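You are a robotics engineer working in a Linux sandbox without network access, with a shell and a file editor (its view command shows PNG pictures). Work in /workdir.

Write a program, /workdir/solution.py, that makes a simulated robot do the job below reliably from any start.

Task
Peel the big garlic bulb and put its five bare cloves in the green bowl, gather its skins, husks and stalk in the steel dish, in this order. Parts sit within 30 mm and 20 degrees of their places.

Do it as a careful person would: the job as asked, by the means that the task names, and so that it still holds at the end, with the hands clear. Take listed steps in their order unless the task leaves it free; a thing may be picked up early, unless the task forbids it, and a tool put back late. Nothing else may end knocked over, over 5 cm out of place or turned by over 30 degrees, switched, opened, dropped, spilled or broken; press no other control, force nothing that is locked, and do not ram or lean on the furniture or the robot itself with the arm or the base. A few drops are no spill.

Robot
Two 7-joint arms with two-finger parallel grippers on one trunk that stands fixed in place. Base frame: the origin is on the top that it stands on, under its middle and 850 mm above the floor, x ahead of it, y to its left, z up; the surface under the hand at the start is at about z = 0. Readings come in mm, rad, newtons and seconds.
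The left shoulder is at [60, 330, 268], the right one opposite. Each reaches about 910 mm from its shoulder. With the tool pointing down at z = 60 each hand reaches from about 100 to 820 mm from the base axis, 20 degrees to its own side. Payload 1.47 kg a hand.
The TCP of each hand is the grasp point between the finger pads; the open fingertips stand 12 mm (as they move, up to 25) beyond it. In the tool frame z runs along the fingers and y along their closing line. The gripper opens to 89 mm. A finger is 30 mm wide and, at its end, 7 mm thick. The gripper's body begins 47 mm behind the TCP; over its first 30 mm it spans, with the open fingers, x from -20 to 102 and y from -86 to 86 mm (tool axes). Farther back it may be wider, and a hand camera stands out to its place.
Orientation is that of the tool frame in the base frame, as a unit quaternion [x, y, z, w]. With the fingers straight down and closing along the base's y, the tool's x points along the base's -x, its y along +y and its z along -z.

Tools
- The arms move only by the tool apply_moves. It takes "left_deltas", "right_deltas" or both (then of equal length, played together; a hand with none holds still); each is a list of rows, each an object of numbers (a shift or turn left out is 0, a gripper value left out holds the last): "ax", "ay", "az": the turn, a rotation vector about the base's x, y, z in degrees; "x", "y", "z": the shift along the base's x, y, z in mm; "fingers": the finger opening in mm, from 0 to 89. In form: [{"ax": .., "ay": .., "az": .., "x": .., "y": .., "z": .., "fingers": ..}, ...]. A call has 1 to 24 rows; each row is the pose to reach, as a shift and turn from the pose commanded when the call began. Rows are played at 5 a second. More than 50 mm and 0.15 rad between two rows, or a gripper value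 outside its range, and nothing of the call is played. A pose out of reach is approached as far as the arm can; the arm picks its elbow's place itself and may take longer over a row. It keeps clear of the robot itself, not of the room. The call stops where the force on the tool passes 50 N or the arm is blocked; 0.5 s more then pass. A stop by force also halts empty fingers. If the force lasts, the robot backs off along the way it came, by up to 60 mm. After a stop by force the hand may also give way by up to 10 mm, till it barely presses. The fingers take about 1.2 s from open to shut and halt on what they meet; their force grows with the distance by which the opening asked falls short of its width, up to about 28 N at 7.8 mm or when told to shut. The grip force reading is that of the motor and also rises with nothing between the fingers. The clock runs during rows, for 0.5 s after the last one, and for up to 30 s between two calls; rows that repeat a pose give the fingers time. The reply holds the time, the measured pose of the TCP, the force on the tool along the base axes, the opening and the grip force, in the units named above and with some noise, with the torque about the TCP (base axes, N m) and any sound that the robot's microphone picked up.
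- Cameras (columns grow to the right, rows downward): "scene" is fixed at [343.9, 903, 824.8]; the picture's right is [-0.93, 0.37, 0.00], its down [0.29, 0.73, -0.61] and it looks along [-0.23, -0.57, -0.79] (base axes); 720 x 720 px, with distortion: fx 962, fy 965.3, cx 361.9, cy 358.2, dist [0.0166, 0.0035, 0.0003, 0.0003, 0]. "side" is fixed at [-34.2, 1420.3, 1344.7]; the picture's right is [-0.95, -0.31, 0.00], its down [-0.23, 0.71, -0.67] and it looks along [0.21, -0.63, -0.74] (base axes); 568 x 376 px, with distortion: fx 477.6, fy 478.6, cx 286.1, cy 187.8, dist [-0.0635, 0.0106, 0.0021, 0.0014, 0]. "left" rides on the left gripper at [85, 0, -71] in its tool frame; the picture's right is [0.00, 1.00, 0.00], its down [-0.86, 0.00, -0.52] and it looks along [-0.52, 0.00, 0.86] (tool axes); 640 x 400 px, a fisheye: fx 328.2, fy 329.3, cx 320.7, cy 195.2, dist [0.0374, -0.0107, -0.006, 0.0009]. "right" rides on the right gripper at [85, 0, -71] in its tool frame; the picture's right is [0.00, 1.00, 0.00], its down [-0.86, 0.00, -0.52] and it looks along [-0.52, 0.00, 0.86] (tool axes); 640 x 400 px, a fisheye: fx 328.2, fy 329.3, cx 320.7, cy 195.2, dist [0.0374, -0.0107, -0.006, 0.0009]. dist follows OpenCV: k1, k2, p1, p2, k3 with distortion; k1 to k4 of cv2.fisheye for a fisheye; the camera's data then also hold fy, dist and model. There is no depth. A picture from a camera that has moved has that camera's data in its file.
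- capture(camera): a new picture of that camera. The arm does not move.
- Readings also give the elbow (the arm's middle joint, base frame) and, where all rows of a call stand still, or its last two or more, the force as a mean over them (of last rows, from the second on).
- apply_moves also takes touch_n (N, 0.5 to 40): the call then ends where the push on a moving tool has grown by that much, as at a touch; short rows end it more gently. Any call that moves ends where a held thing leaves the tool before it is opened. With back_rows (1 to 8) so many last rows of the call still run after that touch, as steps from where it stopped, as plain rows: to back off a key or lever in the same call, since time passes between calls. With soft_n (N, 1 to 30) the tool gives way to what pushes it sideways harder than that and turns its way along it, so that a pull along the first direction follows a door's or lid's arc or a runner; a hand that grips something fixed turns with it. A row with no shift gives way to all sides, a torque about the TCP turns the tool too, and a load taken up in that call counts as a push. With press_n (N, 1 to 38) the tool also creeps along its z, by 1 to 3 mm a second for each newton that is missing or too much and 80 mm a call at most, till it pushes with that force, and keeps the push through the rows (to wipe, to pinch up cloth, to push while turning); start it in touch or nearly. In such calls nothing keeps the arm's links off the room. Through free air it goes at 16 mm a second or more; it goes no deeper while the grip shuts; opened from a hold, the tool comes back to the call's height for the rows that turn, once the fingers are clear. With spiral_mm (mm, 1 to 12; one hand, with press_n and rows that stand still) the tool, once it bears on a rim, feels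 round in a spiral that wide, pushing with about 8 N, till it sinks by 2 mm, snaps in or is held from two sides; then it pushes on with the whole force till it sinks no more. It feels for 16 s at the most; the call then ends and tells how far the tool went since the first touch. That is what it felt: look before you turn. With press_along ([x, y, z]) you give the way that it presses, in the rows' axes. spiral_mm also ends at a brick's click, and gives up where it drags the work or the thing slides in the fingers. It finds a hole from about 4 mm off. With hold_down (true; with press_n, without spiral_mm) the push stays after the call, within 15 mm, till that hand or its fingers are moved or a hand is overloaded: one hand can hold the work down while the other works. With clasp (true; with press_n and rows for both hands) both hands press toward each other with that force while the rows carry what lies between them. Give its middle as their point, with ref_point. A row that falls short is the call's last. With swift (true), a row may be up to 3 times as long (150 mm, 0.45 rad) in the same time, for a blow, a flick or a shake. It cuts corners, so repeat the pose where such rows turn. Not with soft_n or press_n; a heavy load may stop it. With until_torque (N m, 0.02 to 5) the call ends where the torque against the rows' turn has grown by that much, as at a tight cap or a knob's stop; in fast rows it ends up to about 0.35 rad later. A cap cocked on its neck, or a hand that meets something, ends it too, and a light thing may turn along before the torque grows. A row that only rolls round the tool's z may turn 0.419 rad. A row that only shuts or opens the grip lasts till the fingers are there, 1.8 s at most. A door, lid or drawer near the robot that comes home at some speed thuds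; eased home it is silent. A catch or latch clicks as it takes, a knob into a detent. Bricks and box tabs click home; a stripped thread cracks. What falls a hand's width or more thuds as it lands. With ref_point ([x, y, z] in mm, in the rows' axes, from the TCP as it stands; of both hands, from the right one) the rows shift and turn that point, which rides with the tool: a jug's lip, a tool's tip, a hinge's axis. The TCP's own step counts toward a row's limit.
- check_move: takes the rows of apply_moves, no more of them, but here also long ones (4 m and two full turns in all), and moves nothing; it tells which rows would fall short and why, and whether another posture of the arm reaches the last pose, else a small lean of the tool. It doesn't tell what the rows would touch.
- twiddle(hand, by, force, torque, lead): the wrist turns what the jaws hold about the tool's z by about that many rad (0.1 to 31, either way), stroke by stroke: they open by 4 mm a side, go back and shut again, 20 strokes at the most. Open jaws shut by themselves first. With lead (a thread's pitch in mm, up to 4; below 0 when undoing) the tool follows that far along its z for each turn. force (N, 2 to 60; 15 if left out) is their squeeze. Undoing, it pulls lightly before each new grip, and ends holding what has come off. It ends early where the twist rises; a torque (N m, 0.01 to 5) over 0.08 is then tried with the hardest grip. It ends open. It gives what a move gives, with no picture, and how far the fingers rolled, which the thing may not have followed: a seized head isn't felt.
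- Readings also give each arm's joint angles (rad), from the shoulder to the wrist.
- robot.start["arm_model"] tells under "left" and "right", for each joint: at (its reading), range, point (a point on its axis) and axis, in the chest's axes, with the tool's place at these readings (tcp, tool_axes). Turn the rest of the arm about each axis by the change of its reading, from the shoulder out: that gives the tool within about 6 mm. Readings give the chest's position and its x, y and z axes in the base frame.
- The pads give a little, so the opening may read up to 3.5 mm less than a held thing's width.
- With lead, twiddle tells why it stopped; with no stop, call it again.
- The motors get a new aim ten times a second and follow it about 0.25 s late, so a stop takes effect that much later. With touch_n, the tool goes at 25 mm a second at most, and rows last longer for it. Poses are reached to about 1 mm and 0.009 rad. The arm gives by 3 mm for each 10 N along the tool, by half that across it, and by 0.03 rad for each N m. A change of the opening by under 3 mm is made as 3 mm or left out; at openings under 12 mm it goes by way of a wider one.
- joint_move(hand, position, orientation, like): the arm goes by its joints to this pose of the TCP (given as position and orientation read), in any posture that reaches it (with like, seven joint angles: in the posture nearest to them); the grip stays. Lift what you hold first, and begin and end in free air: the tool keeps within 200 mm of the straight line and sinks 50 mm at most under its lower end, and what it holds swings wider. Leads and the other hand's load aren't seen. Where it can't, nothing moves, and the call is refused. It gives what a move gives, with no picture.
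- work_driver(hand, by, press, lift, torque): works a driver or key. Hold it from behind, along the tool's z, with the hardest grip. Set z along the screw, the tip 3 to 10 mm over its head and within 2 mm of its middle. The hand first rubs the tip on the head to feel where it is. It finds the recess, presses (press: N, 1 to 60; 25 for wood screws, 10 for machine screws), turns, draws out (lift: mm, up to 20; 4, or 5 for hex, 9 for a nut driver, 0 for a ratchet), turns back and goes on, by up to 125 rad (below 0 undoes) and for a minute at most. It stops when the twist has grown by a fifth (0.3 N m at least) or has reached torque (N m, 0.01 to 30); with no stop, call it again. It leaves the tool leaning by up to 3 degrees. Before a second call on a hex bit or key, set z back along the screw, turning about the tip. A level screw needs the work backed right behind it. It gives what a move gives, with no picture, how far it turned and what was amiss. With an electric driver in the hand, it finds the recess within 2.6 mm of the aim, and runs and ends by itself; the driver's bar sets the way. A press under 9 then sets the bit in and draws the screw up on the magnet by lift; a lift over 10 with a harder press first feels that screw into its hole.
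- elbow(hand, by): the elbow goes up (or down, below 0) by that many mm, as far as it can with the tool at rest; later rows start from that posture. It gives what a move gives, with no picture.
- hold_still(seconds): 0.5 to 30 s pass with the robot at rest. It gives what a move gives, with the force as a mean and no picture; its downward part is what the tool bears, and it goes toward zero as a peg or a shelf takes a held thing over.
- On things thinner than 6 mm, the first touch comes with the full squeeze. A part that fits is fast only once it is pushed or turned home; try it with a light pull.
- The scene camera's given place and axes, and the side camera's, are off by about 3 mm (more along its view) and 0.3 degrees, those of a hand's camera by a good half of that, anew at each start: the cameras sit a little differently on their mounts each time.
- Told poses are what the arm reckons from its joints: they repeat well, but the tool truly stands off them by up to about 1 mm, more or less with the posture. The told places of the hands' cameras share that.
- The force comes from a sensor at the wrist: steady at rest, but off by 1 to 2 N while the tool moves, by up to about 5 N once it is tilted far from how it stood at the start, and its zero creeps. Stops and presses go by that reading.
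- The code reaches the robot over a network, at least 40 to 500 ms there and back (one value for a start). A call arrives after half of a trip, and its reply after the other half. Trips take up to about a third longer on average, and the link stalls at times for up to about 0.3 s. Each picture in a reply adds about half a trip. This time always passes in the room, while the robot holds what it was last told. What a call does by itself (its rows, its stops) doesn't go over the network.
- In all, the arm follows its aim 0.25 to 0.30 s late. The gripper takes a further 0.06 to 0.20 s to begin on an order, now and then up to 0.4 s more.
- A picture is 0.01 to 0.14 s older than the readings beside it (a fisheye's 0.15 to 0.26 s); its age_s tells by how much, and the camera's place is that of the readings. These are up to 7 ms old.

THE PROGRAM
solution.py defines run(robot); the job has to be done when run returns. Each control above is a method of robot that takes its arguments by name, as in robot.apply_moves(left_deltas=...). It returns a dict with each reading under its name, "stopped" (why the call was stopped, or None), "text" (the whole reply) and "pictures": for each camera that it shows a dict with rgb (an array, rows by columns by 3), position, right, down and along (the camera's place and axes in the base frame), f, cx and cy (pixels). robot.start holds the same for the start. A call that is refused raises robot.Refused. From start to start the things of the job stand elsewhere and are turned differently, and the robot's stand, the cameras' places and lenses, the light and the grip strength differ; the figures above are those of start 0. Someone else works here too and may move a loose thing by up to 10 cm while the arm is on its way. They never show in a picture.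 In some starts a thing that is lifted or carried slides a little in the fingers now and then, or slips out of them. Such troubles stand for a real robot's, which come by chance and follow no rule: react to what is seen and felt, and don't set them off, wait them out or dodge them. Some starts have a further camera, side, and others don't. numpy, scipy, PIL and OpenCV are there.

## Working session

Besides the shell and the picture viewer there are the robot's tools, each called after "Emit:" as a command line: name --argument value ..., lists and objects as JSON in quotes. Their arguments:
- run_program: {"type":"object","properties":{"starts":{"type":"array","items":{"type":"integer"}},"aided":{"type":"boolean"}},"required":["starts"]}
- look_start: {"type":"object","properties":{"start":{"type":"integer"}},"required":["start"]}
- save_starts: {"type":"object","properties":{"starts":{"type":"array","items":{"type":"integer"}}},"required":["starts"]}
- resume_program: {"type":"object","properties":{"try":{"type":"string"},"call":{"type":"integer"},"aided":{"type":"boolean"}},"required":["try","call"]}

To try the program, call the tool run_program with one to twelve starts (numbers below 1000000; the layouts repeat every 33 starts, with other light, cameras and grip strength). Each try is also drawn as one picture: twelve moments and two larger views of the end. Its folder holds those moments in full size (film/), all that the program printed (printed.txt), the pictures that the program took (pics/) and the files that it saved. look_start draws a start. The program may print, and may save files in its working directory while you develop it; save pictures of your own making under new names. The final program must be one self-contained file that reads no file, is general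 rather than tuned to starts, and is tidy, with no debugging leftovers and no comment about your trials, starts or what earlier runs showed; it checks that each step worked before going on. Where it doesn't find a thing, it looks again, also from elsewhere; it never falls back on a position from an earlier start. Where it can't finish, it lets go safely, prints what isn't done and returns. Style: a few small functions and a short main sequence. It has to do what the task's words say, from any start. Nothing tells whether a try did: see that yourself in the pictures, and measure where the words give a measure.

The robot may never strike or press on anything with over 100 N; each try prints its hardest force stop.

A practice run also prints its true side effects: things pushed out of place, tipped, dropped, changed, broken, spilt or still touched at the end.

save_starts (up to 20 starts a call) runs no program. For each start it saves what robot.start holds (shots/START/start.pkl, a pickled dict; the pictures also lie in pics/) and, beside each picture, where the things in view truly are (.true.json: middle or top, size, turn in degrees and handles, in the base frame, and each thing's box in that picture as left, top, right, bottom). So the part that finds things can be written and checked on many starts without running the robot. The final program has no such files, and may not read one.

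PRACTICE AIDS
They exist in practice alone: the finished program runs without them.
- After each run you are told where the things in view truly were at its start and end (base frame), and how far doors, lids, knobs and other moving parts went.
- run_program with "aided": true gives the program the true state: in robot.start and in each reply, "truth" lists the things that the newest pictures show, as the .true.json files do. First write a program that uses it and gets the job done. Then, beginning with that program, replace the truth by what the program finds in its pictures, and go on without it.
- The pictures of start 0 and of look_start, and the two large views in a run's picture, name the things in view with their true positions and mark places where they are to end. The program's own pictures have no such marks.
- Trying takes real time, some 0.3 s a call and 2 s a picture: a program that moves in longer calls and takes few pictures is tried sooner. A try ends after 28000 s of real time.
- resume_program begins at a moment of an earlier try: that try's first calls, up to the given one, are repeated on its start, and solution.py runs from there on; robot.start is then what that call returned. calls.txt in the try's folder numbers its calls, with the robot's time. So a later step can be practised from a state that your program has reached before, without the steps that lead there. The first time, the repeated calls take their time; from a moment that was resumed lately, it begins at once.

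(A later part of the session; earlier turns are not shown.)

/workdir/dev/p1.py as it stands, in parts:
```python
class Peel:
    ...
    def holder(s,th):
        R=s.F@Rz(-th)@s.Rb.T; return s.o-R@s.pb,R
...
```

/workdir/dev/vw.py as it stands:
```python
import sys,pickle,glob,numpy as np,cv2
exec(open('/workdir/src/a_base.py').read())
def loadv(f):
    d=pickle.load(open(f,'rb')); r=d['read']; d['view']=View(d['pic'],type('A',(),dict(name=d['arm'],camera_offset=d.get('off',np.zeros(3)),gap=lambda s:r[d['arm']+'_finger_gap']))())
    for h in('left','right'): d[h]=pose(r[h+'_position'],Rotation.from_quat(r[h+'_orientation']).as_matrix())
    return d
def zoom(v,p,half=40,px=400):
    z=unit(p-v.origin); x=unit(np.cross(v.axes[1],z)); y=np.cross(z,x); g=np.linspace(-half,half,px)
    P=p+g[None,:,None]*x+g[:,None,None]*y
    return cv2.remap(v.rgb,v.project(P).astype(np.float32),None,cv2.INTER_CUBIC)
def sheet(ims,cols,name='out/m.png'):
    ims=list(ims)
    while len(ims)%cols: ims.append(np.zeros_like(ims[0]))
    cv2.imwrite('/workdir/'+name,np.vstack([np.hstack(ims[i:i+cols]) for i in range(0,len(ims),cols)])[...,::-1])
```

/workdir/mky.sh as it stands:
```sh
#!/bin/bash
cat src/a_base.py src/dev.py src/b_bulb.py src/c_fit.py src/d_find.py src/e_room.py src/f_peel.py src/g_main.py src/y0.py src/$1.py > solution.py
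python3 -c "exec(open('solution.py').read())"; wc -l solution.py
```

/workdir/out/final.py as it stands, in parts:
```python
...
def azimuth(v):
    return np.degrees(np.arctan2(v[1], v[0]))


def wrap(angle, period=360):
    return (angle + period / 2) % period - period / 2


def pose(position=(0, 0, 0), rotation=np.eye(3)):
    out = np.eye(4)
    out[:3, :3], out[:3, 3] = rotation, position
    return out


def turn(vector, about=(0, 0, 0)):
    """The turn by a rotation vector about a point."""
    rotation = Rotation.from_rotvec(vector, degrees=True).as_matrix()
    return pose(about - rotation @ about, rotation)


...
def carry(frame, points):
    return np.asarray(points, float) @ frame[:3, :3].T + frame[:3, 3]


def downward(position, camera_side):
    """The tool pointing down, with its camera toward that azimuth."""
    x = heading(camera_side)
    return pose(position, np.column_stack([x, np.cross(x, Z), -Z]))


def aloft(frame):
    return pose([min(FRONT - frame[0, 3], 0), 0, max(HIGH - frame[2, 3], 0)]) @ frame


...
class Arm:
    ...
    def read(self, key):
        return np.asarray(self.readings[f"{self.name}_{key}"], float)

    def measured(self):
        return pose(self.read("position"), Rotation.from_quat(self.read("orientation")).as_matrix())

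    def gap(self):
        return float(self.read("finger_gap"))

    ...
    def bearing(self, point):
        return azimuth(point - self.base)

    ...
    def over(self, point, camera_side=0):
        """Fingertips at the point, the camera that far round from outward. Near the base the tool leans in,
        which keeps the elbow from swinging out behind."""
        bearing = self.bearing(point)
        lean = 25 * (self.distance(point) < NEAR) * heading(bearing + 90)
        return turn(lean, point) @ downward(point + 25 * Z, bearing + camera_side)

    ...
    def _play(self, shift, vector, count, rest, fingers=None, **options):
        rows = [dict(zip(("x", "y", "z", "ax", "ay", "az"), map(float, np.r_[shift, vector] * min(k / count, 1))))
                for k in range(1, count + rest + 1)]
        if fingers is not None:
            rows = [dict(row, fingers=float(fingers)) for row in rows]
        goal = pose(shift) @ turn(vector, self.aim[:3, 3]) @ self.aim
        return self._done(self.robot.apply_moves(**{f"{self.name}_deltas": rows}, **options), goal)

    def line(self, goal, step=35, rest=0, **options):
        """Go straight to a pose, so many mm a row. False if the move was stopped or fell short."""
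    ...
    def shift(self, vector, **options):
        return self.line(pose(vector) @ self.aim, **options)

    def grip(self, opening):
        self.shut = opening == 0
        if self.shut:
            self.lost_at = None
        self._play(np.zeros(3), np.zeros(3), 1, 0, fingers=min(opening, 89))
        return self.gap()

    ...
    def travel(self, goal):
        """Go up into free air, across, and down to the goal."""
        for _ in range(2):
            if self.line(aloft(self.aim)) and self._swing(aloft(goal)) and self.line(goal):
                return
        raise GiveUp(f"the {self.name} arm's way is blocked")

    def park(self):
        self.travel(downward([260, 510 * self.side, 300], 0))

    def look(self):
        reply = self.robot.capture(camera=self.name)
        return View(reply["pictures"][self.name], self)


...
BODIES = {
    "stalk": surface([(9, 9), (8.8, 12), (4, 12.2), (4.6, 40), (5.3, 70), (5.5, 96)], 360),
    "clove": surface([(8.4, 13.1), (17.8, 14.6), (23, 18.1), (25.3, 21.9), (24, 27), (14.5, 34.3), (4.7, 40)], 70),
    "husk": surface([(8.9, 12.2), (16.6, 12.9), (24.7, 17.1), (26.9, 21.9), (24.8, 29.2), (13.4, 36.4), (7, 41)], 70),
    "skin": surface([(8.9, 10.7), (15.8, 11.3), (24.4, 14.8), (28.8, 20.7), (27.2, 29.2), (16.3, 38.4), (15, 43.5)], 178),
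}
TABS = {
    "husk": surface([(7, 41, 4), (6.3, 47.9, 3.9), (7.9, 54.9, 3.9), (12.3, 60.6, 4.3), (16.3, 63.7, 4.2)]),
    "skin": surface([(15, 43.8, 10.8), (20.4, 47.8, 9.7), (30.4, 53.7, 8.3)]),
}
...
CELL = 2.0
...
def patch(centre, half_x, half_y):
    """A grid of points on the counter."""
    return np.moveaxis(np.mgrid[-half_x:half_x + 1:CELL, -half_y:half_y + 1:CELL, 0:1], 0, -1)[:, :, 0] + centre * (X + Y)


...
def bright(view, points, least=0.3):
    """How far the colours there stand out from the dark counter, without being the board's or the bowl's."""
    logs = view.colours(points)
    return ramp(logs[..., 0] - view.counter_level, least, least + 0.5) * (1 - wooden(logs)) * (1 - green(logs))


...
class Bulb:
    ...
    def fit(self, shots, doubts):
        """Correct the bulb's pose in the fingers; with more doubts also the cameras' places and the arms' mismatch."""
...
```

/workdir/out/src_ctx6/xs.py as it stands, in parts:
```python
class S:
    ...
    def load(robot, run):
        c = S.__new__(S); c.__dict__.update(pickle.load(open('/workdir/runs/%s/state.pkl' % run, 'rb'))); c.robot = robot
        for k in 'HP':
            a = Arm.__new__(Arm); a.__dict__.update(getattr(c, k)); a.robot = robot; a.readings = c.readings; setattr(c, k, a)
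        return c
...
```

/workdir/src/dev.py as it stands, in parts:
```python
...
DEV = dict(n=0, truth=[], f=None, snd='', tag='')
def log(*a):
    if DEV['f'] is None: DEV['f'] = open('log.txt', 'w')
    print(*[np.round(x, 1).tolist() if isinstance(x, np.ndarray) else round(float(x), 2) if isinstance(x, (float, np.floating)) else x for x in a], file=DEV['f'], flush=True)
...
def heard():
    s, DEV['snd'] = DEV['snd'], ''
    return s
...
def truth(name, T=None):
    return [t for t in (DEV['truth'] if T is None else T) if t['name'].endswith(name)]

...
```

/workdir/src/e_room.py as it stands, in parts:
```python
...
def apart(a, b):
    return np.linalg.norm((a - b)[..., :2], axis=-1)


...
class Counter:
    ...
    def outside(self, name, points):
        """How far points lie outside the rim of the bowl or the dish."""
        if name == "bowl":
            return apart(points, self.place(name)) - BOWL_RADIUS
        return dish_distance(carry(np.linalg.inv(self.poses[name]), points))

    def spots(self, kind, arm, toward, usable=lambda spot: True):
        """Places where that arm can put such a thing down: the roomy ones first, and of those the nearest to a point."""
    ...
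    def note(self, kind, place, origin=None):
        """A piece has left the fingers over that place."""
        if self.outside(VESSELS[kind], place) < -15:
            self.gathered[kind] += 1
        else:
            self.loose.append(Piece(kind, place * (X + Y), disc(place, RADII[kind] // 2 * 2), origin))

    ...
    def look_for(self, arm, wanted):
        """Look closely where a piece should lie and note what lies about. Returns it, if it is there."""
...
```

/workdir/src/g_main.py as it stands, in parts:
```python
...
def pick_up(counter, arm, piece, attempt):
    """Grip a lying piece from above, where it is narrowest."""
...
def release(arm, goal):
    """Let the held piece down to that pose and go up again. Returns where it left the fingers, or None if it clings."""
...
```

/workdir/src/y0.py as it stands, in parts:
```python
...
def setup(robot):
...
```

Emit:
run_program --starts '[3316,995,1013]' --aided true

```text
start 3316: the program ran to its end; ended at 1054 s after 392 calls; force stops 0; side effects: big garlic is still touched; picture: runs/098_start3316/film.png
truly, at the start (base frame, mm): bowl middle [227.0, 394.0, 34.0], turned 20.0 degrees; big garlic clove middle [191.0, 199.0, 26.0], turned 57.0 degrees; steel dish middle [191.0, -39.0, 30.0], turned -96.0 degrees; purple garlic husk middle [176.0, 214.0, 38.0], turned 57.0 degrees; purple garlic husk middle [160.0, 206.0, 38.0], turned 57.0 degrees; purple garlic husk middle [159.0, 187.0, 38.0], turned 57.0 degrees; purple garlic husk middle [179.0, 178.0, 38.0], turned 57.0 degrees; purple garlic husk middle [193.0, 200.0, 38.0], turned 57.0 degrees; big garlic skin middle [182.0, 210.0, 32.0], turned 57.0 degrees; big garlic skin middle [165.0, 184.0, 32.0], turned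 57.0 degrees; big garlic stalk middle [173.0, 197.0, 52.0], turned 57.0 degrees
truly, at the end (base frame, mm): bowl middle [227.0, 394.0, 34.0], turned 20.0 degrees; big garlic clove middle [262.0, 494.0, 223.0], turned 108.0 degrees; big garlic clove middle [273.0, 525.0, 224.0], turned 108.0 degrees; steel dish middle [191.0, -39.0, 30.0], turned -96.0 degrees; purple garlic husk middle [251.0, 523.0, 234.0], turned 108.0 degrees; purple garlic husk middle [247.0, 505.0, 234.0], turned 108.0 degrees; purple garlic husk middle [261.0, 493.0, 235.0], turned 108.0 degrees; purple garlic husk middle [281.0, 502.0, 236.0], turned 108.0 degrees; purple garlic husk middle [273.0, 527.0, 236.0], turned 108.0 degrees; big garlic skin middle [334.0, -129.0, 14.0], turned 173.0 degrees; big garlic skin middle [378.0, -363.0, 15.0], turned 74.0 degrees; big garlic stalk middle [261.0, 510.0, 249.0], turned 108.0 degrees; garlic skin middle [159.0, -539.0, 16.0], turned 79.0 degrees; garlic skin middle [162.0, -551.0, 16.0], turned 79.0 degrees; garlic bulb middle [151.0, -551.0, 27.0], turned 79.0 degrees; garlic skin middle [144.0, -537.0, 16.0], turned 79.0 degrees
truly, parts that move: right pantry cupboard door turns from 0 (shut) to 90 (open) degrees: 0 at the start, 0 to 0 on the way, 0 at the end; left pantry cupboard door turns from 0 (shut) to 90 (open) degrees: 0 at the start, 0 to 0 on the way, 0 at the end

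start 995: the program ran to its end; ended at 1144 s after 445 calls; force stops 1, the hardest at 50 N; side effects: big garlic is still touched; picture: runs/098_start995/film.png
truly, at the start (base frame, mm): bowl middle [394.0, -206.0, 34.0], turned -1.0 degrees; big garlic clove middle [185.0, -99.0, 26.0], turned -91.0 degrees; big garlic clove middle [165.0, -101.0, 26.0], turned -91.0 degrees; steel dish middle [238.0, 82.0, 30.0], turned -112.0 degrees; purple garlic husk middle [185.0, -129.0, 38.0], turned -91.0 degrees; purple garlic husk middle [195.0, -114.0, 38.0], turned -90.0 degrees; purple garlic husk middle [186.0, -98.0, 38.0], turned -91.0 degrees; purple garlic husk middle [164.0, -100.0, 38.0], turned -91.0 degrees; purple garlic husk middle [164.0, -126.0, 38.0], turned -91.0 degrees; big garlic skin middle [178.0, -129.0, 32.0], turned -91.0 degrees; big garlic skin middle [179.0, -98.0, 32.0], turned -91.0 degrees; big garlic stalk middle [179.0, -113.0, 52.0], turned -91.0 degrees
truly, at the end (base frame, mm): bowl middle [394.0, -206.0, 34.0], turned -1.0 degrees; big garlic clove middle [269.0, -521.0, 220.0], turned -144.0 degrees; big garlic clove middle [276.0, -506.0, 220.0], turned -144.0 degrees; big garlic clove middle [262.0, -491.0, 220.0], turned -144.0 degrees; big garlic clove middle [243.0, -505.0, 219.0], turned -144.0 degrees; steel dish middle [238.0, 82.0, 30.0], turned -112.0 degrees; purple garlic husk middle [252.0, -524.0, 231.0], turned -144.0 degrees; purple garlic husk middle [270.0, -522.0, 231.0], turned -144.0 degrees; purple garlic husk middle [277.0, -505.0, 231.0], turned -144.0 degrees; purple garlic husk middle [262.0, -490.0, 231.0], turned -144.0 degrees; purple garlic husk middle [241.0,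 -505.0, 231.0], turned -144.0 degrees; big garlic skin middle [334.0, 314.0, 14.0], turned -82.0 degrees; big garlic skin middle [193.0, 353.0, 14.0], turned -20.0 degrees; big garlic stalk middle [260.0, -509.0, 245.0], turned -144.0 degrees; garlic skin middle [295.0, 647.0, 16.0], turned -109.0 degrees; garlic skin middle [280.0, 651.0, 16.0], turned -109.0 degrees

start 1013: the program ran to its end; ended at 915 s after 434 calls; force stops 0; side effects: big garlic is still touched; picture: runs/098_start1013/film.png
truly, at the start (base frame, mm): bowl middle [345.0, 100.0, 34.0], turned 95.0 degrees; steel dish middle [112.0, 534.0, 30.0], turned -54.0 degrees; purple garlic husk middle [246.0, 259.0, 38.0], turned -66.0 degrees; purple garlic husk middle [248.0, 278.0, 38.0], turned -66.0 degrees; purple garlic husk middle [233.0, 288.0, 38.0], turned -66.0 degrees; purple garlic husk middle [214.0, 277.0, 38.0], turned -66.0 degrees; purple garlic husk middle [225.0, 253.0, 38.0], turned -66.0 degrees; big garlic skin middle [239.0, 257.0, 32.0], turned -66.0 degrees; big garlic skin middle [226.0, 285.0, 32.0], turned -66.0 degrees; big garlic stalk middle [233.0, 271.0, 52.0], turned -66.0 degrees; little garlic board middle [233.0, 271.0, 4.0], turned -66.0 degrees
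truly, at the end (base frame, mm): bowl middle [345.0, 100.0, 34.0], turned 95.0 degrees; big garlic clove middle [268.0, 522.0, 223.0], turned -36.0 degrees; big garlic clove middle [261.0, 491.0, 223.0], turned -36.0 degrees; steel dish middle [112.0, 534.0, 30.0], turned -54.0 degrees; purple garlic husk middle [276.0, 506.0, 234.0], turned -36.0 degrees; purple garlic husk middle [269.0, 523.0, 234.0], turned -36.0 degrees; purple garlic husk middle [251.0, 524.0, 235.0], turned -36.0 degrees; purple garlic husk middle [240.0, 505.0, 235.0], turned -36.0 degrees; purple garlic husk middle [261.0, 490.0, 234.0], turned -36.0 degrees; big garlic skin middle [360.0, -334.0, 15.0], turned 37.0 degrees; big garlic skin middle [361.0, 93.0, 22.0], turned -77.0 degrees; big garlic stalk middle [260.0, 509.0, 249.0], turned -36.0 degrees; mortar middle [248.0, -612.0, 45.0], turned -90.0 degrees; little garlic board middle [233.0, 271.0, 4.0], turned -66.0 degrees
```

```bash
cd /workdir; for d in runs/098*; do echo == $d; grep "^RES\|STOP\|lay \|FAILED\|SHORT" $d/log.txt | sed -e 's/  */ /g' | cut -c1-150; done
```

```text
== runs/098_start1013
 lay skin [380.0, -290.0] 20.0 True 46.9 145.4
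 lay skin [350.0, -210.0] 18.44 True 46.8 230.2
RES 0 g31.7 31.7 31.7 31.7 31.7 31.7 31.7 31.7 31.7 68.8 [-55.0, -331.1, 543.0] [-0.1, -0.6, -0.3, 2.6, -0.2, 1.1, -0.9]
 STOP right 366.2 stopped in row 11 (right hand): the held thing left the tool; the commanded pose is now th
RES 1 g32.9 32.9 0.0 LOST 14.5 [-24.0, -323.0, 553.0] [-0.2, -0.5, -0.2, 2.6, -0.1, 1.0, 0.9]
 STOP right 397.6 stopped in row 1 (right hand): the held thing left the tool; the commanded pose is now the
RES 2 g16.8 12.7 0.0 LOST 7.2 [158.0, -231.2, 530.9] [0.6, 0.3, 0.5, 1.8, -0.2, 1.1, -0.9]
RES 6 g30.7 27.6 27.6 27.6 26.4 26.4 26.4 26.4 26.4 70.1 [-58.1, -339.0, 541.0] [-0.1, -0.6, -0.4, 2.6, -0.2, 1.1, -0.8]
RES 9 g30.0 28.8 28.8 28.8 28.8 28.8 28.8 28.8 28.3 71.1 [-50.1, -317.9, 544.1] [-0.2, -0.6, -0.3, 2.6, -0.2, 1.1, -0.9]
 STOP right 672.1 stopped in row 3 (right hand): the held thing left the tool; the commanded pose is now the
RES 11 g31.2 31.2 31.2 31.2 31.2 31.2 27.6 27.6 27.6 66.2 [-47.1, -313.8, 544.9] [-0.3, -0.5, -0.2, 2.6, -0.1, 1.1, -0.9]
RES 12 g31.2 31.2 27.1 27.1 26.9 26.9 26.9 26.9 26.9 71.9 [-59.9, -340.1, 540.0] [-0.1, -0.6, -0.4, 2.6, -0.2, 1.1, -0.8]
== runs/098_start3316
 lay skin [400.0, -480.0] 20.0 True 47.2 114.5
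 lay skin [370.0, -400.0] 14.04 True 49.8 159.2
RES 0 g32.8 32.8 32.8 32.8 32.8 32.8 32.8 32.8 32.8 74.6 [-23.1, -266.0, 546.9] [-0.6, -0.5, 0.1, 2.6, 0.1, 1.1, -1.1]
 STOP right 337.9 stopped in row 18 (right hand): the held thing left the tool; the commanded pose is now th
RES 1 g31.7 26.8 26.8 26.8 0.0 LOST 39.3 [-32.9, -312.0, 550.1] [-0.0, -0.5, 0.3, 2.6, 0.1, 1.1, -0.2]
 STOP right 369.1 stopped in row 5 (right hand): the held thing left the tool; the commanded pose is now the
RES 2 g45.5 26.8 0.0 LOST 19.2 [-37.9, -294.1, 547.0] [-0.4, -0.5, -0.1, 2.6, -0.1, 1.1, 1.1]
RES 5 g32.8 32.8 32.8 32.8 32.8 27.2 18.0 18.0 18.0 68.3 [-66.8, -358.9, 536.0] [0.0, -0.6, -0.5, 2.6, -0.3, 1.1, -0.8]
RES 8 g57.2 57.2 57.2 57.2 57.2 56.9 56.9 56.9 56.9 72.5 [-63.1, -349.0, 537.9] [-0.0, -0.6, -0.4, 2.6, -0.3, 1.1, -0.8]
 STOP right 691.0 stopped in row 4 (right hand): the held thing left the tool; the commanded pose is now the
RES 9 g55.3 55.3 16.7 0.0 LOST 24.2 [164.1, -232.0, 529.1] [0.5, 0.3, 0.6, 1.7, -0.2, 1.1, 1.2]
RES 11 g32.4 32.4 32.4 32.4 32.4 32.4 32.4 32.0 32.0 78.4 [-60.0, -340.1, 540.1] [-0.1, -0.6, -0.4, 2.6, -0.2, 1.1, -0.8]
RES 12 g32.8 32.8 32.8 32.4 32.4 32.4 32.4 32.4 32.4 76.4 [-58.1, -337.1, 541.0] [-0.1, -0.6, -0.4, 2.6, -0.2, 1.1, -0.8]
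RES 13 g32.8 32.4 32.4 32.4 32.4 32.4 32.4 32.4 32.4 76.0 [-50.9, -320.2, 543.9] [-0.2, -0.6, -0.3, 2.6, -0.2, 1.1, -0.9]
== runs/098_start995
 lay skin [400.0, 480.0] 20.0 True 49.7 123.8
 lay skin [370.0, 400.0] 20.0 True 47.1 165.1
RES 0 g31.5 31.5 27.9 27.9 27.6 27.6 27.6 27.6 27.6 71.9 [-25.1, 268.9, 547.2] [-0.6, -0.5, 0.1, 2.6, 0.0, 1.1, 1.0]
RES 1 g32.7 32.7 32.7 32.1 32.1 32.1 32.1 32.1 32.1 70.5 [-30.2, 278.9, 547.0] [-0.5, -0.5, 0.0, 2.6, 0.0, 1.1, 1.0]
RES 3 g32.7 32.7 32.7 32.7 32.7 32.7 32.4 32.4 32.4 70.4 [-16.8, 255.0, 546.0] [-0.7, -0.5, 0.2, 2.6, 0.1, 1.1, 1.0]
 STOP left 521.4 stopped in row 1 (left hand): the force on the tool passed its limit at 50 N (the readings
RES 4 g32.7 32.4 32.4 32.4 32.4 32.4 32.4 32.4 32.4 68.6 [-42.0, 300.9, 546.0] [-0.3, -0.5, -0.2, 2.6, -0.1, 1.1, 1.1]
RES 5 g32.7 32.7 32.4 32.4 32.4 32.4 32.4 32.4 32.4 69.5 [-26.0, 271.1, 547.0] [-0.6, -0.5, 0.1, 2.6, 0.0, 1.1, 1.0]
RES 6 g32.4 32.4 32.4 32.4 32.4 32.4 32.4 32.4 32.4 68.5 [-38.2, 290.8, 546.8] [-0.4, -0.5, -0.1, 2.6, -0.0, 1.1, 1.1]
RES 7 g32.7 32.7 32.7 32.4 32.4 32.4 32.4 32.4 32.4 74.5 [-29.8, 279.0, 547.1] [-0.5, -0.5, 0.0, 2.6, 0.0, 1.1, 1.0]
RES 8 g32.7 32.4 32.4 32.4 32.4 32.4 32.4 26.4 26.4 71.3 [-44.0, 304.9, 546.1] [-0.3, -0.5, -0.2, 2.6, -0.1, 1.1, 1.1]
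 STOP left 1017.7 stopped in row 8 (left hand): the held thing left the tool; the commanded pose is now the 
 STOP left 1077.6 stopped in row 8 (left hand): the held thing left the tool; the commanded pose is now the 
RES 9 g32.4 32.1 32.1 30.9 0.0 LOST 32.8 [-15.0, 290.0, 552.9] [-0.4, -0.5, 0.1, 2.6, 0.1, 1.0, 0.7]
```

```bash
cd /workdir; cat > src/y8.py <<'EOF'
def run(robot):
    bulb = setup(robot); P = bulb.puller; C = bulb.counter; rng = np.random.default_rng(1)
    bulb.holder.park()
    def rel():
        DEV['tag'] = 'held'; P.look(); t = [t for t in truth('big garlic skin') if t['centre'][2] > 45 and apart(t['centre'], P.aim[:3, 3]) < 50]
        return 'g%.1f f%.1f ' % (P.gap(), P.read('finger_force')) + (str(np.round(carry(np.linalg.inv(P.measured()), t[0]['centre'])).astype(int).tolist()) if t else 'NONE')
    k = 0
    for i in range(24):
        w = [p for p in C.loose if p.kind == 'skin']
        if not w:
            for y in (400, 100):
                P.travel(downward([370, y * P.side, 400], 0)); P.look()
                for t in truth('big garlic skin'):
                    if 0 < t['centre'][2] < 30 and t['centre'][0] < 480 and C.outside('dish', t['centre']) > 0 and C.outside('bowl', t['centre']) > 0: C.note('skin', t['centre'])
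                if C.loose: break
            if not C.loose: break
            continue
        piece = C.look_for(P, w[0])
        if piece is None: continue
        C.loose = [p for p in C.loose if p is not piece]
        if not pick_up(C, P, piece, 0): log('RES missed'); C.note('skin', piece.place); continue
        margin = MARGINS[k % len(MARGINS)]; k += 1
        s = rel(); P._play(np.zeros(3), np.zeros(3), 1, 2, fingers=P.gap() + margin); s += ' > ' + rel()
        for y, side in ((-150, 60), (480, -60), (-150, -60), (480, 60)) * 2:
            if 'NONE' in s or P.lost_at is not None: break
            P.travel(aloft(P.over(np.array([330, y * P.side, 0.]), side) @ pose(-175 * Z)))
            s += ' %.1f' % P.gap()
        s += ' ' + rel(); log('RES', margin, s, heard())
        if 'NONE' not in s:
            spot = C.spots('skin', P, (380, 350 * P.side, 0))[0]
            place = release(P, P.over(spot + 2 * Z, rng.uniform(-80, 80)))
            C.note('skin', spot)
        else: C.note('skin', P.aim[:3, 3] if P.lost_at is None else P.lost_at)
MARGINS = (-1, 1, 3)
EOF
./mky.sh y8
```

```text
1329 solution.py
```

Emit:
run_program --starts '[3316,995]' --aided true

```text
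start 3316: the program ran to its end; ended at 773 s after 430 calls; force stops 1, the hardest at 50 N; side effects: big garlic is still touched; picture: runs/099_start3316/film.png
truly, at the start (base frame, mm): bowl middle [227.0, 394.0, 34.0], turned 20.0 degrees; big garlic clove middle [191.0, 199.0, 26.0], turned 57.0 degrees; steel dish middle [191.0, -39.0, 30.0], turned -96.0 degrees; purple garlic husk middle [176.0, 214.0, 38.0], turned 57.0 degrees; purple garlic husk middle [160.0, 206.0, 38.0], turned 57.0 degrees; purple garlic husk middle [159.0, 187.0, 38.0], turned 57.0 degrees; purple garlic husk middle [179.0, 178.0, 38.0], turned 57.0 degrees; purple garlic husk middle [193.0, 200.0, 38.0], turned 57.0 degrees; big garlic skin middle [182.0, 210.0, 32.0], turned 57.0 degrees; big garlic skin middle [165.0, 184.0, 32.0], turned 57.0 degrees; big garlic stalk middle [173.0, 197.0, 52.0], turned 57.0 degrees
truly, at the end (base frame, mm): bowl middle [227.0, 394.0, 34.0], turned 20.0 degrees; big garlic clove middle [258.0, 494.0, 223.0], turned 108.0 degrees; big garlic clove middle [269.0, 526.0, 223.0], turned 108.0 degrees; steel dish middle [191.0, -39.0, 30.0], turned -96.0 degrees; purple garlic husk middle [248.0, 523.0, 235.0], turned 108.0 degrees; purple garlic husk middle [244.0, 505.0, 235.0], turned 108.0 degrees; purple garlic husk middle [258.0, 493.0, 235.0], turned 108.0 degrees; purple garlic husk middle [278.0, 502.0, 235.0], turned 108.0 degrees; purple garlic husk middle [270.0, 527.0, 235.0], turned 108.0 degrees; big garlic skin middle [355.0, -516.0, 14.0], turned -6.0 degrees; big garlic skin middle [292.0, -412.0, 14.0], turned -130.0 degrees; big garlic stalk middle [260.0, 510.0, 249.0], turned 108.0 degrees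; garlic skin middle [159.0, -539.0, 16.0], turned 79.0 degrees; garlic skin middle [162.0, -551.0, 16.0], turned 79.0 degrees; garlic bulb middle [151.0, -551.0, 27.0], turned 79.0 degrees; garlic skin middle [144.0, -537.0, 16.0], turned 79.0 degrees
truly, parts that move: left pantry cupboard door turns from 0 (shut) to 90 (open) degrees: 0 at the start, 0 to 0 on the way, 0 at the end

start 995: the program ran to its end; ended at 755 s after 440 calls; force stops 0; side effects: big garlic is still touched; picture: runs/099_start995/film.png
truly, at the start (base frame, mm): bowl middle [394.0, -206.0, 34.0], turned -1.0 degrees; big garlic clove middle [185.0, -99.0, 26.0], turned -91.0 degrees; big garlic clove middle [165.0, -101.0, 26.0], turned -91.0 degrees; steel dish middle [238.0, 82.0, 30.0], turned -112.0 degrees; purple garlic husk middle [185.0, -129.0, 38.0], turned -91.0 degrees; purple garlic husk middle [195.0, -114.0, 38.0], turned -90.0 degrees; purple garlic husk middle [186.0, -98.0, 38.0], turned -91.0 degrees; purple garlic husk middle [164.0, -100.0, 38.0], turned -91.0 degrees; purple garlic husk middle [164.0, -126.0, 38.0], turned -91.0 degrees; big garlic skin middle [178.0, -129.0, 32.0], turned -91.0 degrees; big garlic skin middle [179.0, -98.0, 32.0], turned -91.0 degrees; big garlic stalk middle [179.0, -113.0, 52.0], turned -91.0 degrees
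truly, at the end (base frame, mm): bowl middle [394.0, -206.0, 34.0], turned -1.0 degrees; big garlic clove middle [269.0, -522.0, 223.0], turned -144.0 degrees; big garlic clove middle [276.0, -507.0, 223.0], turned -144.0 degrees; big garlic clove middle [262.0, -492.0, 223.0], turned -144.0 degrees; big garlic clove middle [243.0, -505.0, 223.0], turned -144.0 degrees; steel dish middle [238.0, 82.0, 30.0], turned -112.0 degrees; purple garlic husk middle [251.0, -525.0, 234.0], turned -144.0 degrees; purple garlic husk middle [270.0, -523.0, 235.0], turned -144.0 degrees; purple garlic husk middle [277.0, -506.0, 235.0], turned -144.0 degrees; purple garlic husk middle [262.0, -490.0, 235.0], turned -144.0 degrees; purple garlic husk middle [241.0, -505.0, 234.0], turned -144.0 degrees; big garlic skin middle [365.0, 499.0, 20.0], turned -22.0 degrees; big garlic skin middle [398.0, 346.0, 15.0], turned 125.0 degrees; big garlic stalk middle [260.0, -510.0, 249.0], turned -144.0 degrees; garlic skin middle [295.0, 647.0, 16.0], turned -109.0 degrees; garlic skin middle [280.0, 651.0, 16.0], turned -109.0 degrees
```

```bash
cd /workdir; for d in runs/099*; do echo == $d; grep "^RES\|STOP\|lay \|FAILED\|SHORT" $d/log.txt | sed -e 's/  */ /g' -e 's/: the held.*//' | cut -c1-170; done
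```

```text
== runs/099_start3316
 lay skin [400.0, -480.0] 20.0 True 47.7 110.4
 lay skin [370.0, -400.0] 14.04 True 47.3 172.2
RES -1 g32.8 f27.9 [2, 3, 4] > g32.0 f0.0 NONE g32.0 f0.0 NONE 
RES 1 g32.8 f28.2 [-2, 3, 4] > g34.0 f0.0 NONE g34.0 f0.0 NONE 
RES 3 g32.8 f26.5 [-2, 2, 2] > g35.6 f0.0 NONE g35.6 f0.0 NONE 
 STOP right 299.7 stopped in row 1 (right hand): the force on the tool passed its limit at 50 N (the reading
RES -1 g32.0 f0.0 NONE > g32.0 f0.1 NONE g32.0 f0.1 NONE 
RES 1 g33.1 f27.0 [-1, 2, 1] > g34.0 f0.1 NONE g34.0 f0.1 NONE 
RES 3 g31.1 f27.0 [-1, 7, 13] > g34.0 f0.0 NONE g34.0 f0.0 NONE 
RES -1 g32.0 f27.0 [-2, 1, 0] > g31.1 f0.1 NONE g31.1 f0.1 NONE 
RES 1 g33.1 f27.8 [1, 3, 2] > g34.0 f0.2 NONE g34.0 f0.2 NONE 
RES 3 g28.4 f27.9 [-1, 3, 25] > g30.8 f0.0 NONE g30.8 f0.0 NONE 
RES -1 g32.8 f28.1 [2, -4, 7] > g32.0 f0.1 NONE g32.0 f0.1 NONE 
RES 1 g32.4 f27.7 [4, -3, 3] > g33.7 f0.1 NONE g33.7 f0.1 NONE 
RES 3 g32.4 f27.2 [2, -2, 5] > g35.6 f0.1 NONE g35.6 f0.1 NONE 
RES -1 g32.4 f26.5 [0, 3, 2] > g32.0 f0.1 NONE g32.0 f0.1 NONE 
RES 1 g32.8 f27.7 [-1, 4, 6] > g33.7 f0.0 NONE g33.7 f0.0 NONE 
RES 3 g20.3 f27.4 [-12, -8, 21] > g23.2 f0.0 NONE g23.2 f0.0 NONE 
RES -1 g32.8 f28.0 [-1, 1, 0] > g31.7 f0.0 NONE g31.7 f0.0 NONE 
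 SHORT right 767.7 6.0 [294.3, -433.6, 37.0] [-0.4, 0.0, 0.0, 2.6, -0.0, 0.9, 1.0]
 STOP right 769.3 stopped in row 4 (right hand)
pick skin right open 65 clear 20 z 36.8 FAILED gap 6.5 
RES missed
== runs/099_start995
 lay skin [400.0, 480.0] 20.0 True 48.9 118.2
 lay skin [370.0, 400.0] 20.0 True 47.1 177.3
RES -1 g32.4 f26.2 [-7, -4, 2] > g31.2 f0.2 NONE g31.2 f0.2 NONE 
RES 1 g32.7 f25.5 [1, 3, 4] > g33.9 f0.0 NONE g33.9 f0.0 NONE 
RES 3 g32.4 f26.2 [-8, 4, 2] > g35.1 f0.0 NONE g35.1 f0.0 NONE 
RES -1 g45.6 f24.3 [5, -4, 10] > g44.4 f0.1 NONE g44.4 f0.1 NONE 
RES 1 g31.2 f26.1 [5, 7, 15] > g31.5 f0.1 NONE g31.5 f0.1 NONE 
RES 3 g31.2 f25.8 [5, -7, 15] > g33.9 f0.1 NONE g33.9 f0.1 NONE 
RES -1 g32.7 f23.7 [0, 3, 4] > g31.5 f0.0 NONE g31.5 f0.0 NONE 
RES 1 g32.7 f25.8 [0, -3, 2] > g33.9 f0.0 NONE g33.9 f0.0 NONE 
RES 3 g32.7 f25.8 [-1, 2, 1] > g35.7 f0.0 NONE g35.7 f0.0 NONE 
RES -1 g32.4 f25.9 [1, -2, 4] > g31.5 f0.0 NONE g31.5 f0.0 NONE 
RES 1 g32.4 f26.1 [0, -3, 4] > g33.6 f0.0 NONE g33.6 f0.0 NONE 
RES 3 g32.7 f25.9 [2, -3, 3] > g35.7 f0.1 NONE g35.7 f0.1 NONE 
RES -1 g32.1 f24.7 [-6, -3, 1] > g30.9 f0.0 NONE g30.9 f0.0 NONE 
 STOP left 639.6 stopped in row 1 (left hand)
RES 1 g32.4 f26.1 [-3, -4, 3] > g33.6 f0.1 NONE g33.6 f0.1 NONE 
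RES 3 g32.4 f24.5 [0, -3, 5] > g35.7 f0.0 NONE g35.7 f0.0 NONE 
RES -1 g31.2 f25.6 [1, -8, 15] > g30.0 f0.0 NONE g30.0 f0.0 NONE 
```

```bash
cd /workdir; cat > src/y9.py <<'EOF'
def skin_pose(views, place):
    def cover(view, brightness, points):
        shadow = view.origin + (points + place - view.origin) * view.origin[2] / (view.origin[2] - points[:, 2:])
        silhouette = np.histogram2d(*(shadow - place)[:, :2].T, bins=np.arange(-71, 72, CELL))[0] > 0
        return cv2.filter2D(brightness, -1, np.float32(silhouette), borderType=cv2.BORDER_CONSTANT)
    grid, shell = patch(place, 70, 70), np.vstack([BODIES["skin"], TABS["skin"]])[::3]
    maps = [np.float32(np.nan_to_num(bright(view, grid, 0.1) - 0.6)) for view in views]
    near, fits = np.linalg.norm(grid - place, axis=-1) < 28, []
    for pitch, angle in product((88, 27, -90, -160), range(0, 360, 10)):
        F = turn(angle * Z) @ turn(pitch * Y) @ pose(-shell.mean(0)); F = pose(-carry(F, shell)[:, 2].min() * Z) @ F
        score = sum(cover(*pair, carry(F, shell)) for pair in zip(views, maps))[near]
        fits.append((score.max(), pitch, pose(grid[near][score.argmax()]) @ F))
    return max(fits, key=lambda fit: fit[0])[1:]
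_ws = whole_skin
def whole_skin(views, place):
    DEV['sp'] = skin_pose(views, place); return _ws(views, place)
def run(robot):
    bulb = setup(robot); P = bulb.puller; C = bulb.counter; rng = np.random.default_rng(1)
    bulb.holder.park()
    def rel(tag='held'):
        DEV['tag'] = tag; P.look(); t = [t for t in truth('big garlic skin') if t['centre'][2] > 45 and apart(t['centre'], P.aim[:3, 3]) < 60]
        return '#%d g%.1f ' % (DEV['n'], P.gap()) + (str(np.round(carry(np.linalg.inv(P.measured()), t[0]['centre'])).astype(int).tolist()) if t else 'NONE')
    for i in range(16):
        w = [p for p in C.loose if p.kind == 'skin']
        if not w:
            for y in (400, 100):
                P.travel(downward([370, y * P.side, 400], 0)); P.look()
                for t in truth('big garlic skin'):
                    if 0 < t['centre'][2] < 30 and t['centre'][0] < 480 and C.outside('dish', t['centre']) > 0 and C.outside('bowl', t['centre']) > 0: C.note('skin', t['centre'])
                if C.loose: break
            if not C.loose: break
            continue
        piece = C.look_for(P, w[0])
        if piece is None: continue
        C.loose = [p for p in C.loose if p is not piece]; pitch, F = DEV['sp']
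        t = min(truth('big garlic skin'), key=lambda t: apart(t['centre'], piece.place)); e = carry(np.linalg.inv(F), t['centre'])
        if pitch != -90:
            log('RES pitch', pitch, t['centre'][2]); C.note('skin', piece.place); continue
        p = carry(F, [21, 0, 52]); side = wrap(azimuth(F[:3, 2]) + 90 - P.bearing(p), 180); goal = downward(p + 25 * Z, P.bearing(p) + side)
        P.grip(15); P.travel(pose(25 * Z) @ goal); ok = P.line(goal, step=5, touch_n=3); rel('open'); P.grip(0); P.shift(20 * Z, step=8); P.shift(40 * Z)
        s = rel()
        for y, sd in ((-150, 60), (480, -60), (-150, -60), (480, 60)) * 2:
            if 'NONE' in s: break
            P.travel(aloft(P.over(np.array([330, y * P.side, 0.]), sd) @ pose(-175 * Z)))
        s += ' > ' + rel(); log('RES', e, ok, s, heard())
        if 'NONE' not in s:
            spot = C.spots('skin', P, (380, 350 * P.side, 0))[0]; goal = P.over(spot + 21 * Z, rng.uniform(-80, 80))
            P.travel(pose(35 * Z) @ goal); P.line(goal, step=5, touch_n=3); P.grip(15); P.shift(50 * Z)
            C.note('skin', spot)
        else: C.note('skin', p)
EOF
./mky.sh y9
```

```text
1345 solution.py
```

Emit:
run_program --starts '[3316,995]' --aided true

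```text
start 3316: the program ran to its end; ended at 445 s after 223 calls; force stops 0; side effects: big garlic is still touched; picture: runs/100_start3316/film.png
truly, at the start (base frame, mm): bowl middle [227.0, 394.0, 34.0], turned 20.0 degrees; big garlic clove middle [191.0, 199.0, 26.0], turned 57.0 degrees; steel dish middle [191.0, -39.0, 30.0], turned -96.0 degrees; purple garlic husk middle [176.0, 214.0, 38.0], turned 57.0 degrees; purple garlic husk middle [160.0, 206.0, 38.0], turned 57.0 degrees; purple garlic husk middle [159.0, 187.0, 38.0], turned 57.0 degrees; purple garlic husk middle [179.0, 178.0, 38.0], turned 57.0 degrees; purple garlic husk middle [193.0, 200.0, 38.0], turned 57.0 degrees; big garlic skin middle [182.0, 210.0, 32.0], turned 57.0 degrees; big garlic skin middle [165.0, 184.0, 32.0], turned 57.0 degrees; big garlic stalk middle [173.0, 197.0, 52.0], turned 57.0 degrees
truly, at the end (base frame, mm): bowl middle [227.0, 394.0, 34.0], turned 20.0 degrees; big garlic clove middle [258.0, 494.0, 223.0], turned 108.0 degrees; big garlic clove middle [269.0, 525.0, 223.0], turned 108.0 degrees; steel dish middle [191.0, -39.0, 30.0], turned -96.0 degrees; purple garlic husk middle [248.0, 523.0, 235.0], turned 108.0 degrees; purple garlic husk middle [244.0, 505.0, 235.0], turned 108.0 degrees; purple garlic husk middle [258.0, 493.0, 235.0], turned 108.0 degrees; purple garlic husk middle [278.0, 502.0, 234.0], turned 107.0 degrees; purple garlic husk middle [270.0, 527.0, 234.0], turned 108.0 degrees; big garlic skin middle [407.0, -475.0, 13.0], turned -150.0 degrees; big garlic skin middle [370.0, -371.0, 13.0], turned 88.0 degrees; big garlic stalk middle [260.0, 510.0, 249.0], turned 108.0 degrees; garlic skin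 middle [159.0, -539.0, 16.0], turned 79.0 degrees; garlic skin middle [162.0, -551.0, 16.0], turned 79.0 degrees; garlic bulb middle [151.0, -551.0, 27.0], turned 79.0 degrees; garlic skin middle [144.0, -537.0, 16.0], turned 79.0 degrees
truly, parts that move: left pantry cupboard door turns from 0 (shut) to 90 (open) degrees: 0 at the start, 0 to 0 on the way, 0 at the end

start 995: the program crashed; ended at 262 s after 153 calls; force stops 0; side effects: big garlic is still touched; picture: runs/100_start995/film.png
truly, at the start (base frame, mm): bowl middle [394.0, -206.0, 34.0], turned -1.0 degrees; big garlic clove middle [185.0, -99.0, 26.0], turned -91.0 degrees; big garlic clove middle [165.0, -101.0, 26.0], turned -91.0 degrees; steel dish middle [238.0, 82.0, 30.0], turned -112.0 degrees; purple garlic husk middle [185.0, -129.0, 38.0], turned -91.0 degrees; purple garlic husk middle [195.0, -114.0, 38.0], turned -90.0 degrees; purple garlic husk middle [186.0, -98.0, 38.0], turned -91.0 degrees; purple garlic husk middle [164.0, -100.0, 38.0], turned -91.0 degrees; purple garlic husk middle [164.0, -126.0, 38.0], turned -91.0 degrees; big garlic skin middle [178.0, -129.0, 32.0], turned -91.0 degrees; big garlic skin middle [179.0, -98.0, 32.0], turned -91.0 degrees; big garlic stalk middle [179.0, -113.0, 52.0], turned -91.0 degrees
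truly, at the end (base frame, mm): bowl middle [394.0, -206.0, 34.0], turned -1.0 degrees; big garlic clove middle [271.0, -522.0, 223.0], turned -144.0 degrees; big garlic clove middle [277.0, -506.0, 223.0], turned -144.0 degrees; big garlic clove middle [263.0, -491.0, 223.0], turned -144.0 degrees; big garlic clove middle [244.0, -505.0, 222.0], turned -144.0 degrees; steel dish middle [238.0, 82.0, 30.0], turned -112.0 degrees; purple garlic husk middle [252.0, -524.0, 234.0], turned -144.0 degrees; purple garlic husk middle [271.0, -523.0, 234.0], turned -144.0 degrees; purple garlic husk middle [278.0, -506.0, 235.0], turned -144.0 degrees; purple garlic husk middle [263.0, -490.0, 234.0], turned -144.0 degrees; purple garlic husk middle [242.0, -505.0, 233.0], turned -144.0 degrees; big garlic skin middle [408.0, 490.0, 15.0], turned -93.0 degrees; big garlic skin middle [249.0, 481.0, 15.0], turned 178.0 degrees; big garlic stalk middle [261.0, -509.0, 248.0], turned -144.0 degrees; garlic bulb middle [290.0, 661.0, 27.0], turned -109.0 degrees; garlic skin middle [295.0, 647.0, 16.0], turned -109.0 degrees
Traceback (most recent call last):
  File "solution.py", line 1339, in run
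    P.travel(aloft(P.over(np.array([330, y * P.side, 0.]), sd) @ pose(-175 * Z)))
    ~~~~~~~~^^^^^^^^^^^^^^^^^^^^^^^^^^^^^^^^^^^^^^^^^^^^^^^^^^^^^^^^^^^^^^^^^^^^^
  File "solution.py", line 231, in travel
    raise GiveUp(f"the {self.name} arm's way is blocked")
<run_path>.GiveUp: the left arm's way is blocked
```

```bash
cd /workdir; for d in runs/100*; do echo == $d; grep "^RES\|STOP\|lay \|FAILED\|SHORT" $d/log.txt | sed -e 's/  */ /g' -e 's/: the held.*//' | cut -c1-170; done
```

```text
== runs/100_start3316
 lay skin [400.0, -480.0] 20.0 True 47.1 109.6
 lay skin [370.0, -400.0] 14.04 True 47.4 172.5
 STOP right 203.0 stopped in row 3 (right hand)
RES [15.2, 0.8, 31.2] True #16 g0.0 NONE > #17 g0.0 NONE 
 STOP right 230.4 stopped in row 3 (right hand)
RES [15.2, -0.2, 32.9] True #21 g0.0 NONE > #22 g0.0 NONE 
 STOP right 255.2 stopped in row 3 (right hand)
RES [15.2, -0.4, 30.0] True #26 g0.0 NONE > #27 g0.0 NONE 
RES pitch -160 13.0
 STOP right 314.3 stopped in row 1 (right hand)
RES [15.2, 0.3, 32.2] True #37 g0.0 NONE > #38 g0.0 NONE 
RES pitch -160 13.0
RES pitch -160 13.0
RES pitch -160 13.0
RES pitch -160 13.0
RES pitch -160 13.0
RES pitch -160 13.0
RES pitch -160 13.0
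RES pitch -160 13.0
RES pitch -160 13.0
== runs/100_start995
 lay skin [400.0, 480.0] 20.0 True 48.0 104.7
 lay skin [370.0, 400.0] 20.0 True 47.8 145.9
 STOP left 173.8 stopped in row 3 (left hand)
RES [15.2, -1.4, 32.7] True #14 g0.0 NONE > #15 g0.0 NONE 
 STOP left 198.9 stopped in row 3 (left hand)
RES [15.2, 0.6, 31.9] True #19 g0.0 NONE > #20 g0.0 NONE 
 STOP left 261.6 stopped (left hand)
 STOP left 262.1 stopped in row 1 (left hand)
```

```bash
cd /workdir; grep -n "^clove\|^inspect clove\|^stalk" runs/096_start992/log.txt runs/096_start994/log.txt | cut -d: -f3- | cut -c1-110; cat > /tmp/c.py <<'EOF'
import sys,glob
exec(open('/workdir/dev/vw.py').read())
ims=[]
for run in ('096_start992','096_start994','095_start660031'):
    k=0
    for f in sorted(glob.glob(f'/workdir/runs/{run}/v/*.pkl')):
        d=pickle.load(open(f,'rb'))
        want={'096_start992':'bears-clove-18','096_start994':'bears-clove-90','095_start660031':'bears-clove-306'}[run]
        if d['tag']==want and k<4:
            k+=1; d=loadv(f); e=d['extra']; F=pose(e['mismatch'])@d[e['holder']]@e['hold']
            print(run,f[-7:-4],[(round(azimuth(c)%360),round(np.hypot(*c[:2]),1),round(c[2],1)) for t in d['truth'] if t['name']=='big garlic clove' for c in [carry(np.linalg.inv(F),t['centre'])] if t['centre'][2]>40])
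            ims.append(zoom(d['view'],carry(F,28*Z),40,260))
sheet(ims,4)
EOF
python3 /tmp/c.py
```

```text
clove 18 at [400.  10.] gap 16 touch -0.2 <pop> 607.0
clove 90 at [340. -20.] gap 17 touch 0.2 2.0 4.1 -0.8pop <pop> 629.4
clove 162 at [400. -50.] gap 11 touch 1.3 1.7 4.4 -1.3pop <pop> 652.5
clove 234 at [ 370. -100.] gap 12 touch 1.2 1.7 -1.1pop <pop> 671.7
clove 306 at [ 390. -160.] gap 5 touch -0.1 <pop> 686.8
inspect clove [(18, 0.98), (18, 0.98), (18, 0.92), (18, 0.93), (90, 0.99), (90, 0.64), (90, 0.01), (162, 0.57)
clove 18 at [ 400. -280.] gap 6 touch -3.2 0.1 2.7 5.6 8.3 10.4  797.6
inspect clove [(18, 0.41), (18, 0.0), (90, 0.28), (162, 0.46), (162, 0.0), (234, 0.93), (234, 0.0), (306, 0.84
stalk -162 at [ 400. -400.] gap 20 touch 0.7
clove 18 at [400. 110.] gap 14 touch 1.6 2.0 4.0 0.9pop <pop> 502.1
clove 90 at [400. 250.] gap 20 touch 1.0 2.4 -1.0pop <pop> 517.6
clove 162 at [400. 310.] gap 11 touch -0.4 1.4 4.1 -1.1pop <pop> 535.4
clove 234 at [370. 360.] gap 14 touch -0.2 1.7 4.5 1.3pop <pop> 553.8
clove 306 at [370. 420.] gap 13 touch 0.7 1.6 4.3 -1.1pop <pop> 569.5
inspect clove [(18, 0.26), (90, 0.99), (90, 1.0), (90, 0.94), (90, 1.0), (162, 0.71), (162, 0.67), (162, 0.0),
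clove 90 at [400. 470.] gap 14 touch -3.5 0.9 2.7 5.2 5.6 7.7 9.1  647.9
inspect clove [(18, 0.0), (90, 0.0), (162, 0.0), (234, 0.0), (306, 0.0)] []
stalk 45 at [400. 250.] gap 16 touch 1.6
096_start992 047 [(34, np.float64(16.1), np.float64(26.8))]
096_start992 048 [(42, np.float64(15.4), np.float64(27.5))]
096_start992 049 [(36, np.float64(15.0), np.float64(27.2))]
096_start992 050 [(34, np.float64(15.2), np.float64(27.2))]
096_start994 053 [(88, np.float64(14.5), np.float64(26.8))]
096_start994 054 [(92, np.float64(14.6), np.float64(26.6))]
096_start994 055 [(93, np.float64(14.6), np.float64(26.3))]
096_start994 056 [(89, np.float64(14.7), np.float64(27.2))]
095_start660031 067 [(24, np.float64(13.6), np.float64(26.9)), (305, np.float64(17.8), np.float64(28.6))]
095_start660031 068 [(25, np.float64(14.1), np.float64(27.0)), (312, np.float64(18.1), np.float64(28.0))]
095_start660031 069 [(26, np.float64(14.4), np.float64(26.8)), (313, np.float64(17.5), np.float64(27.7))]
095_start660031 070 [(24, np.float64(13.7), np.float64(27.1)), (308, np.float64(17.0), np.float64(27.3))]
```

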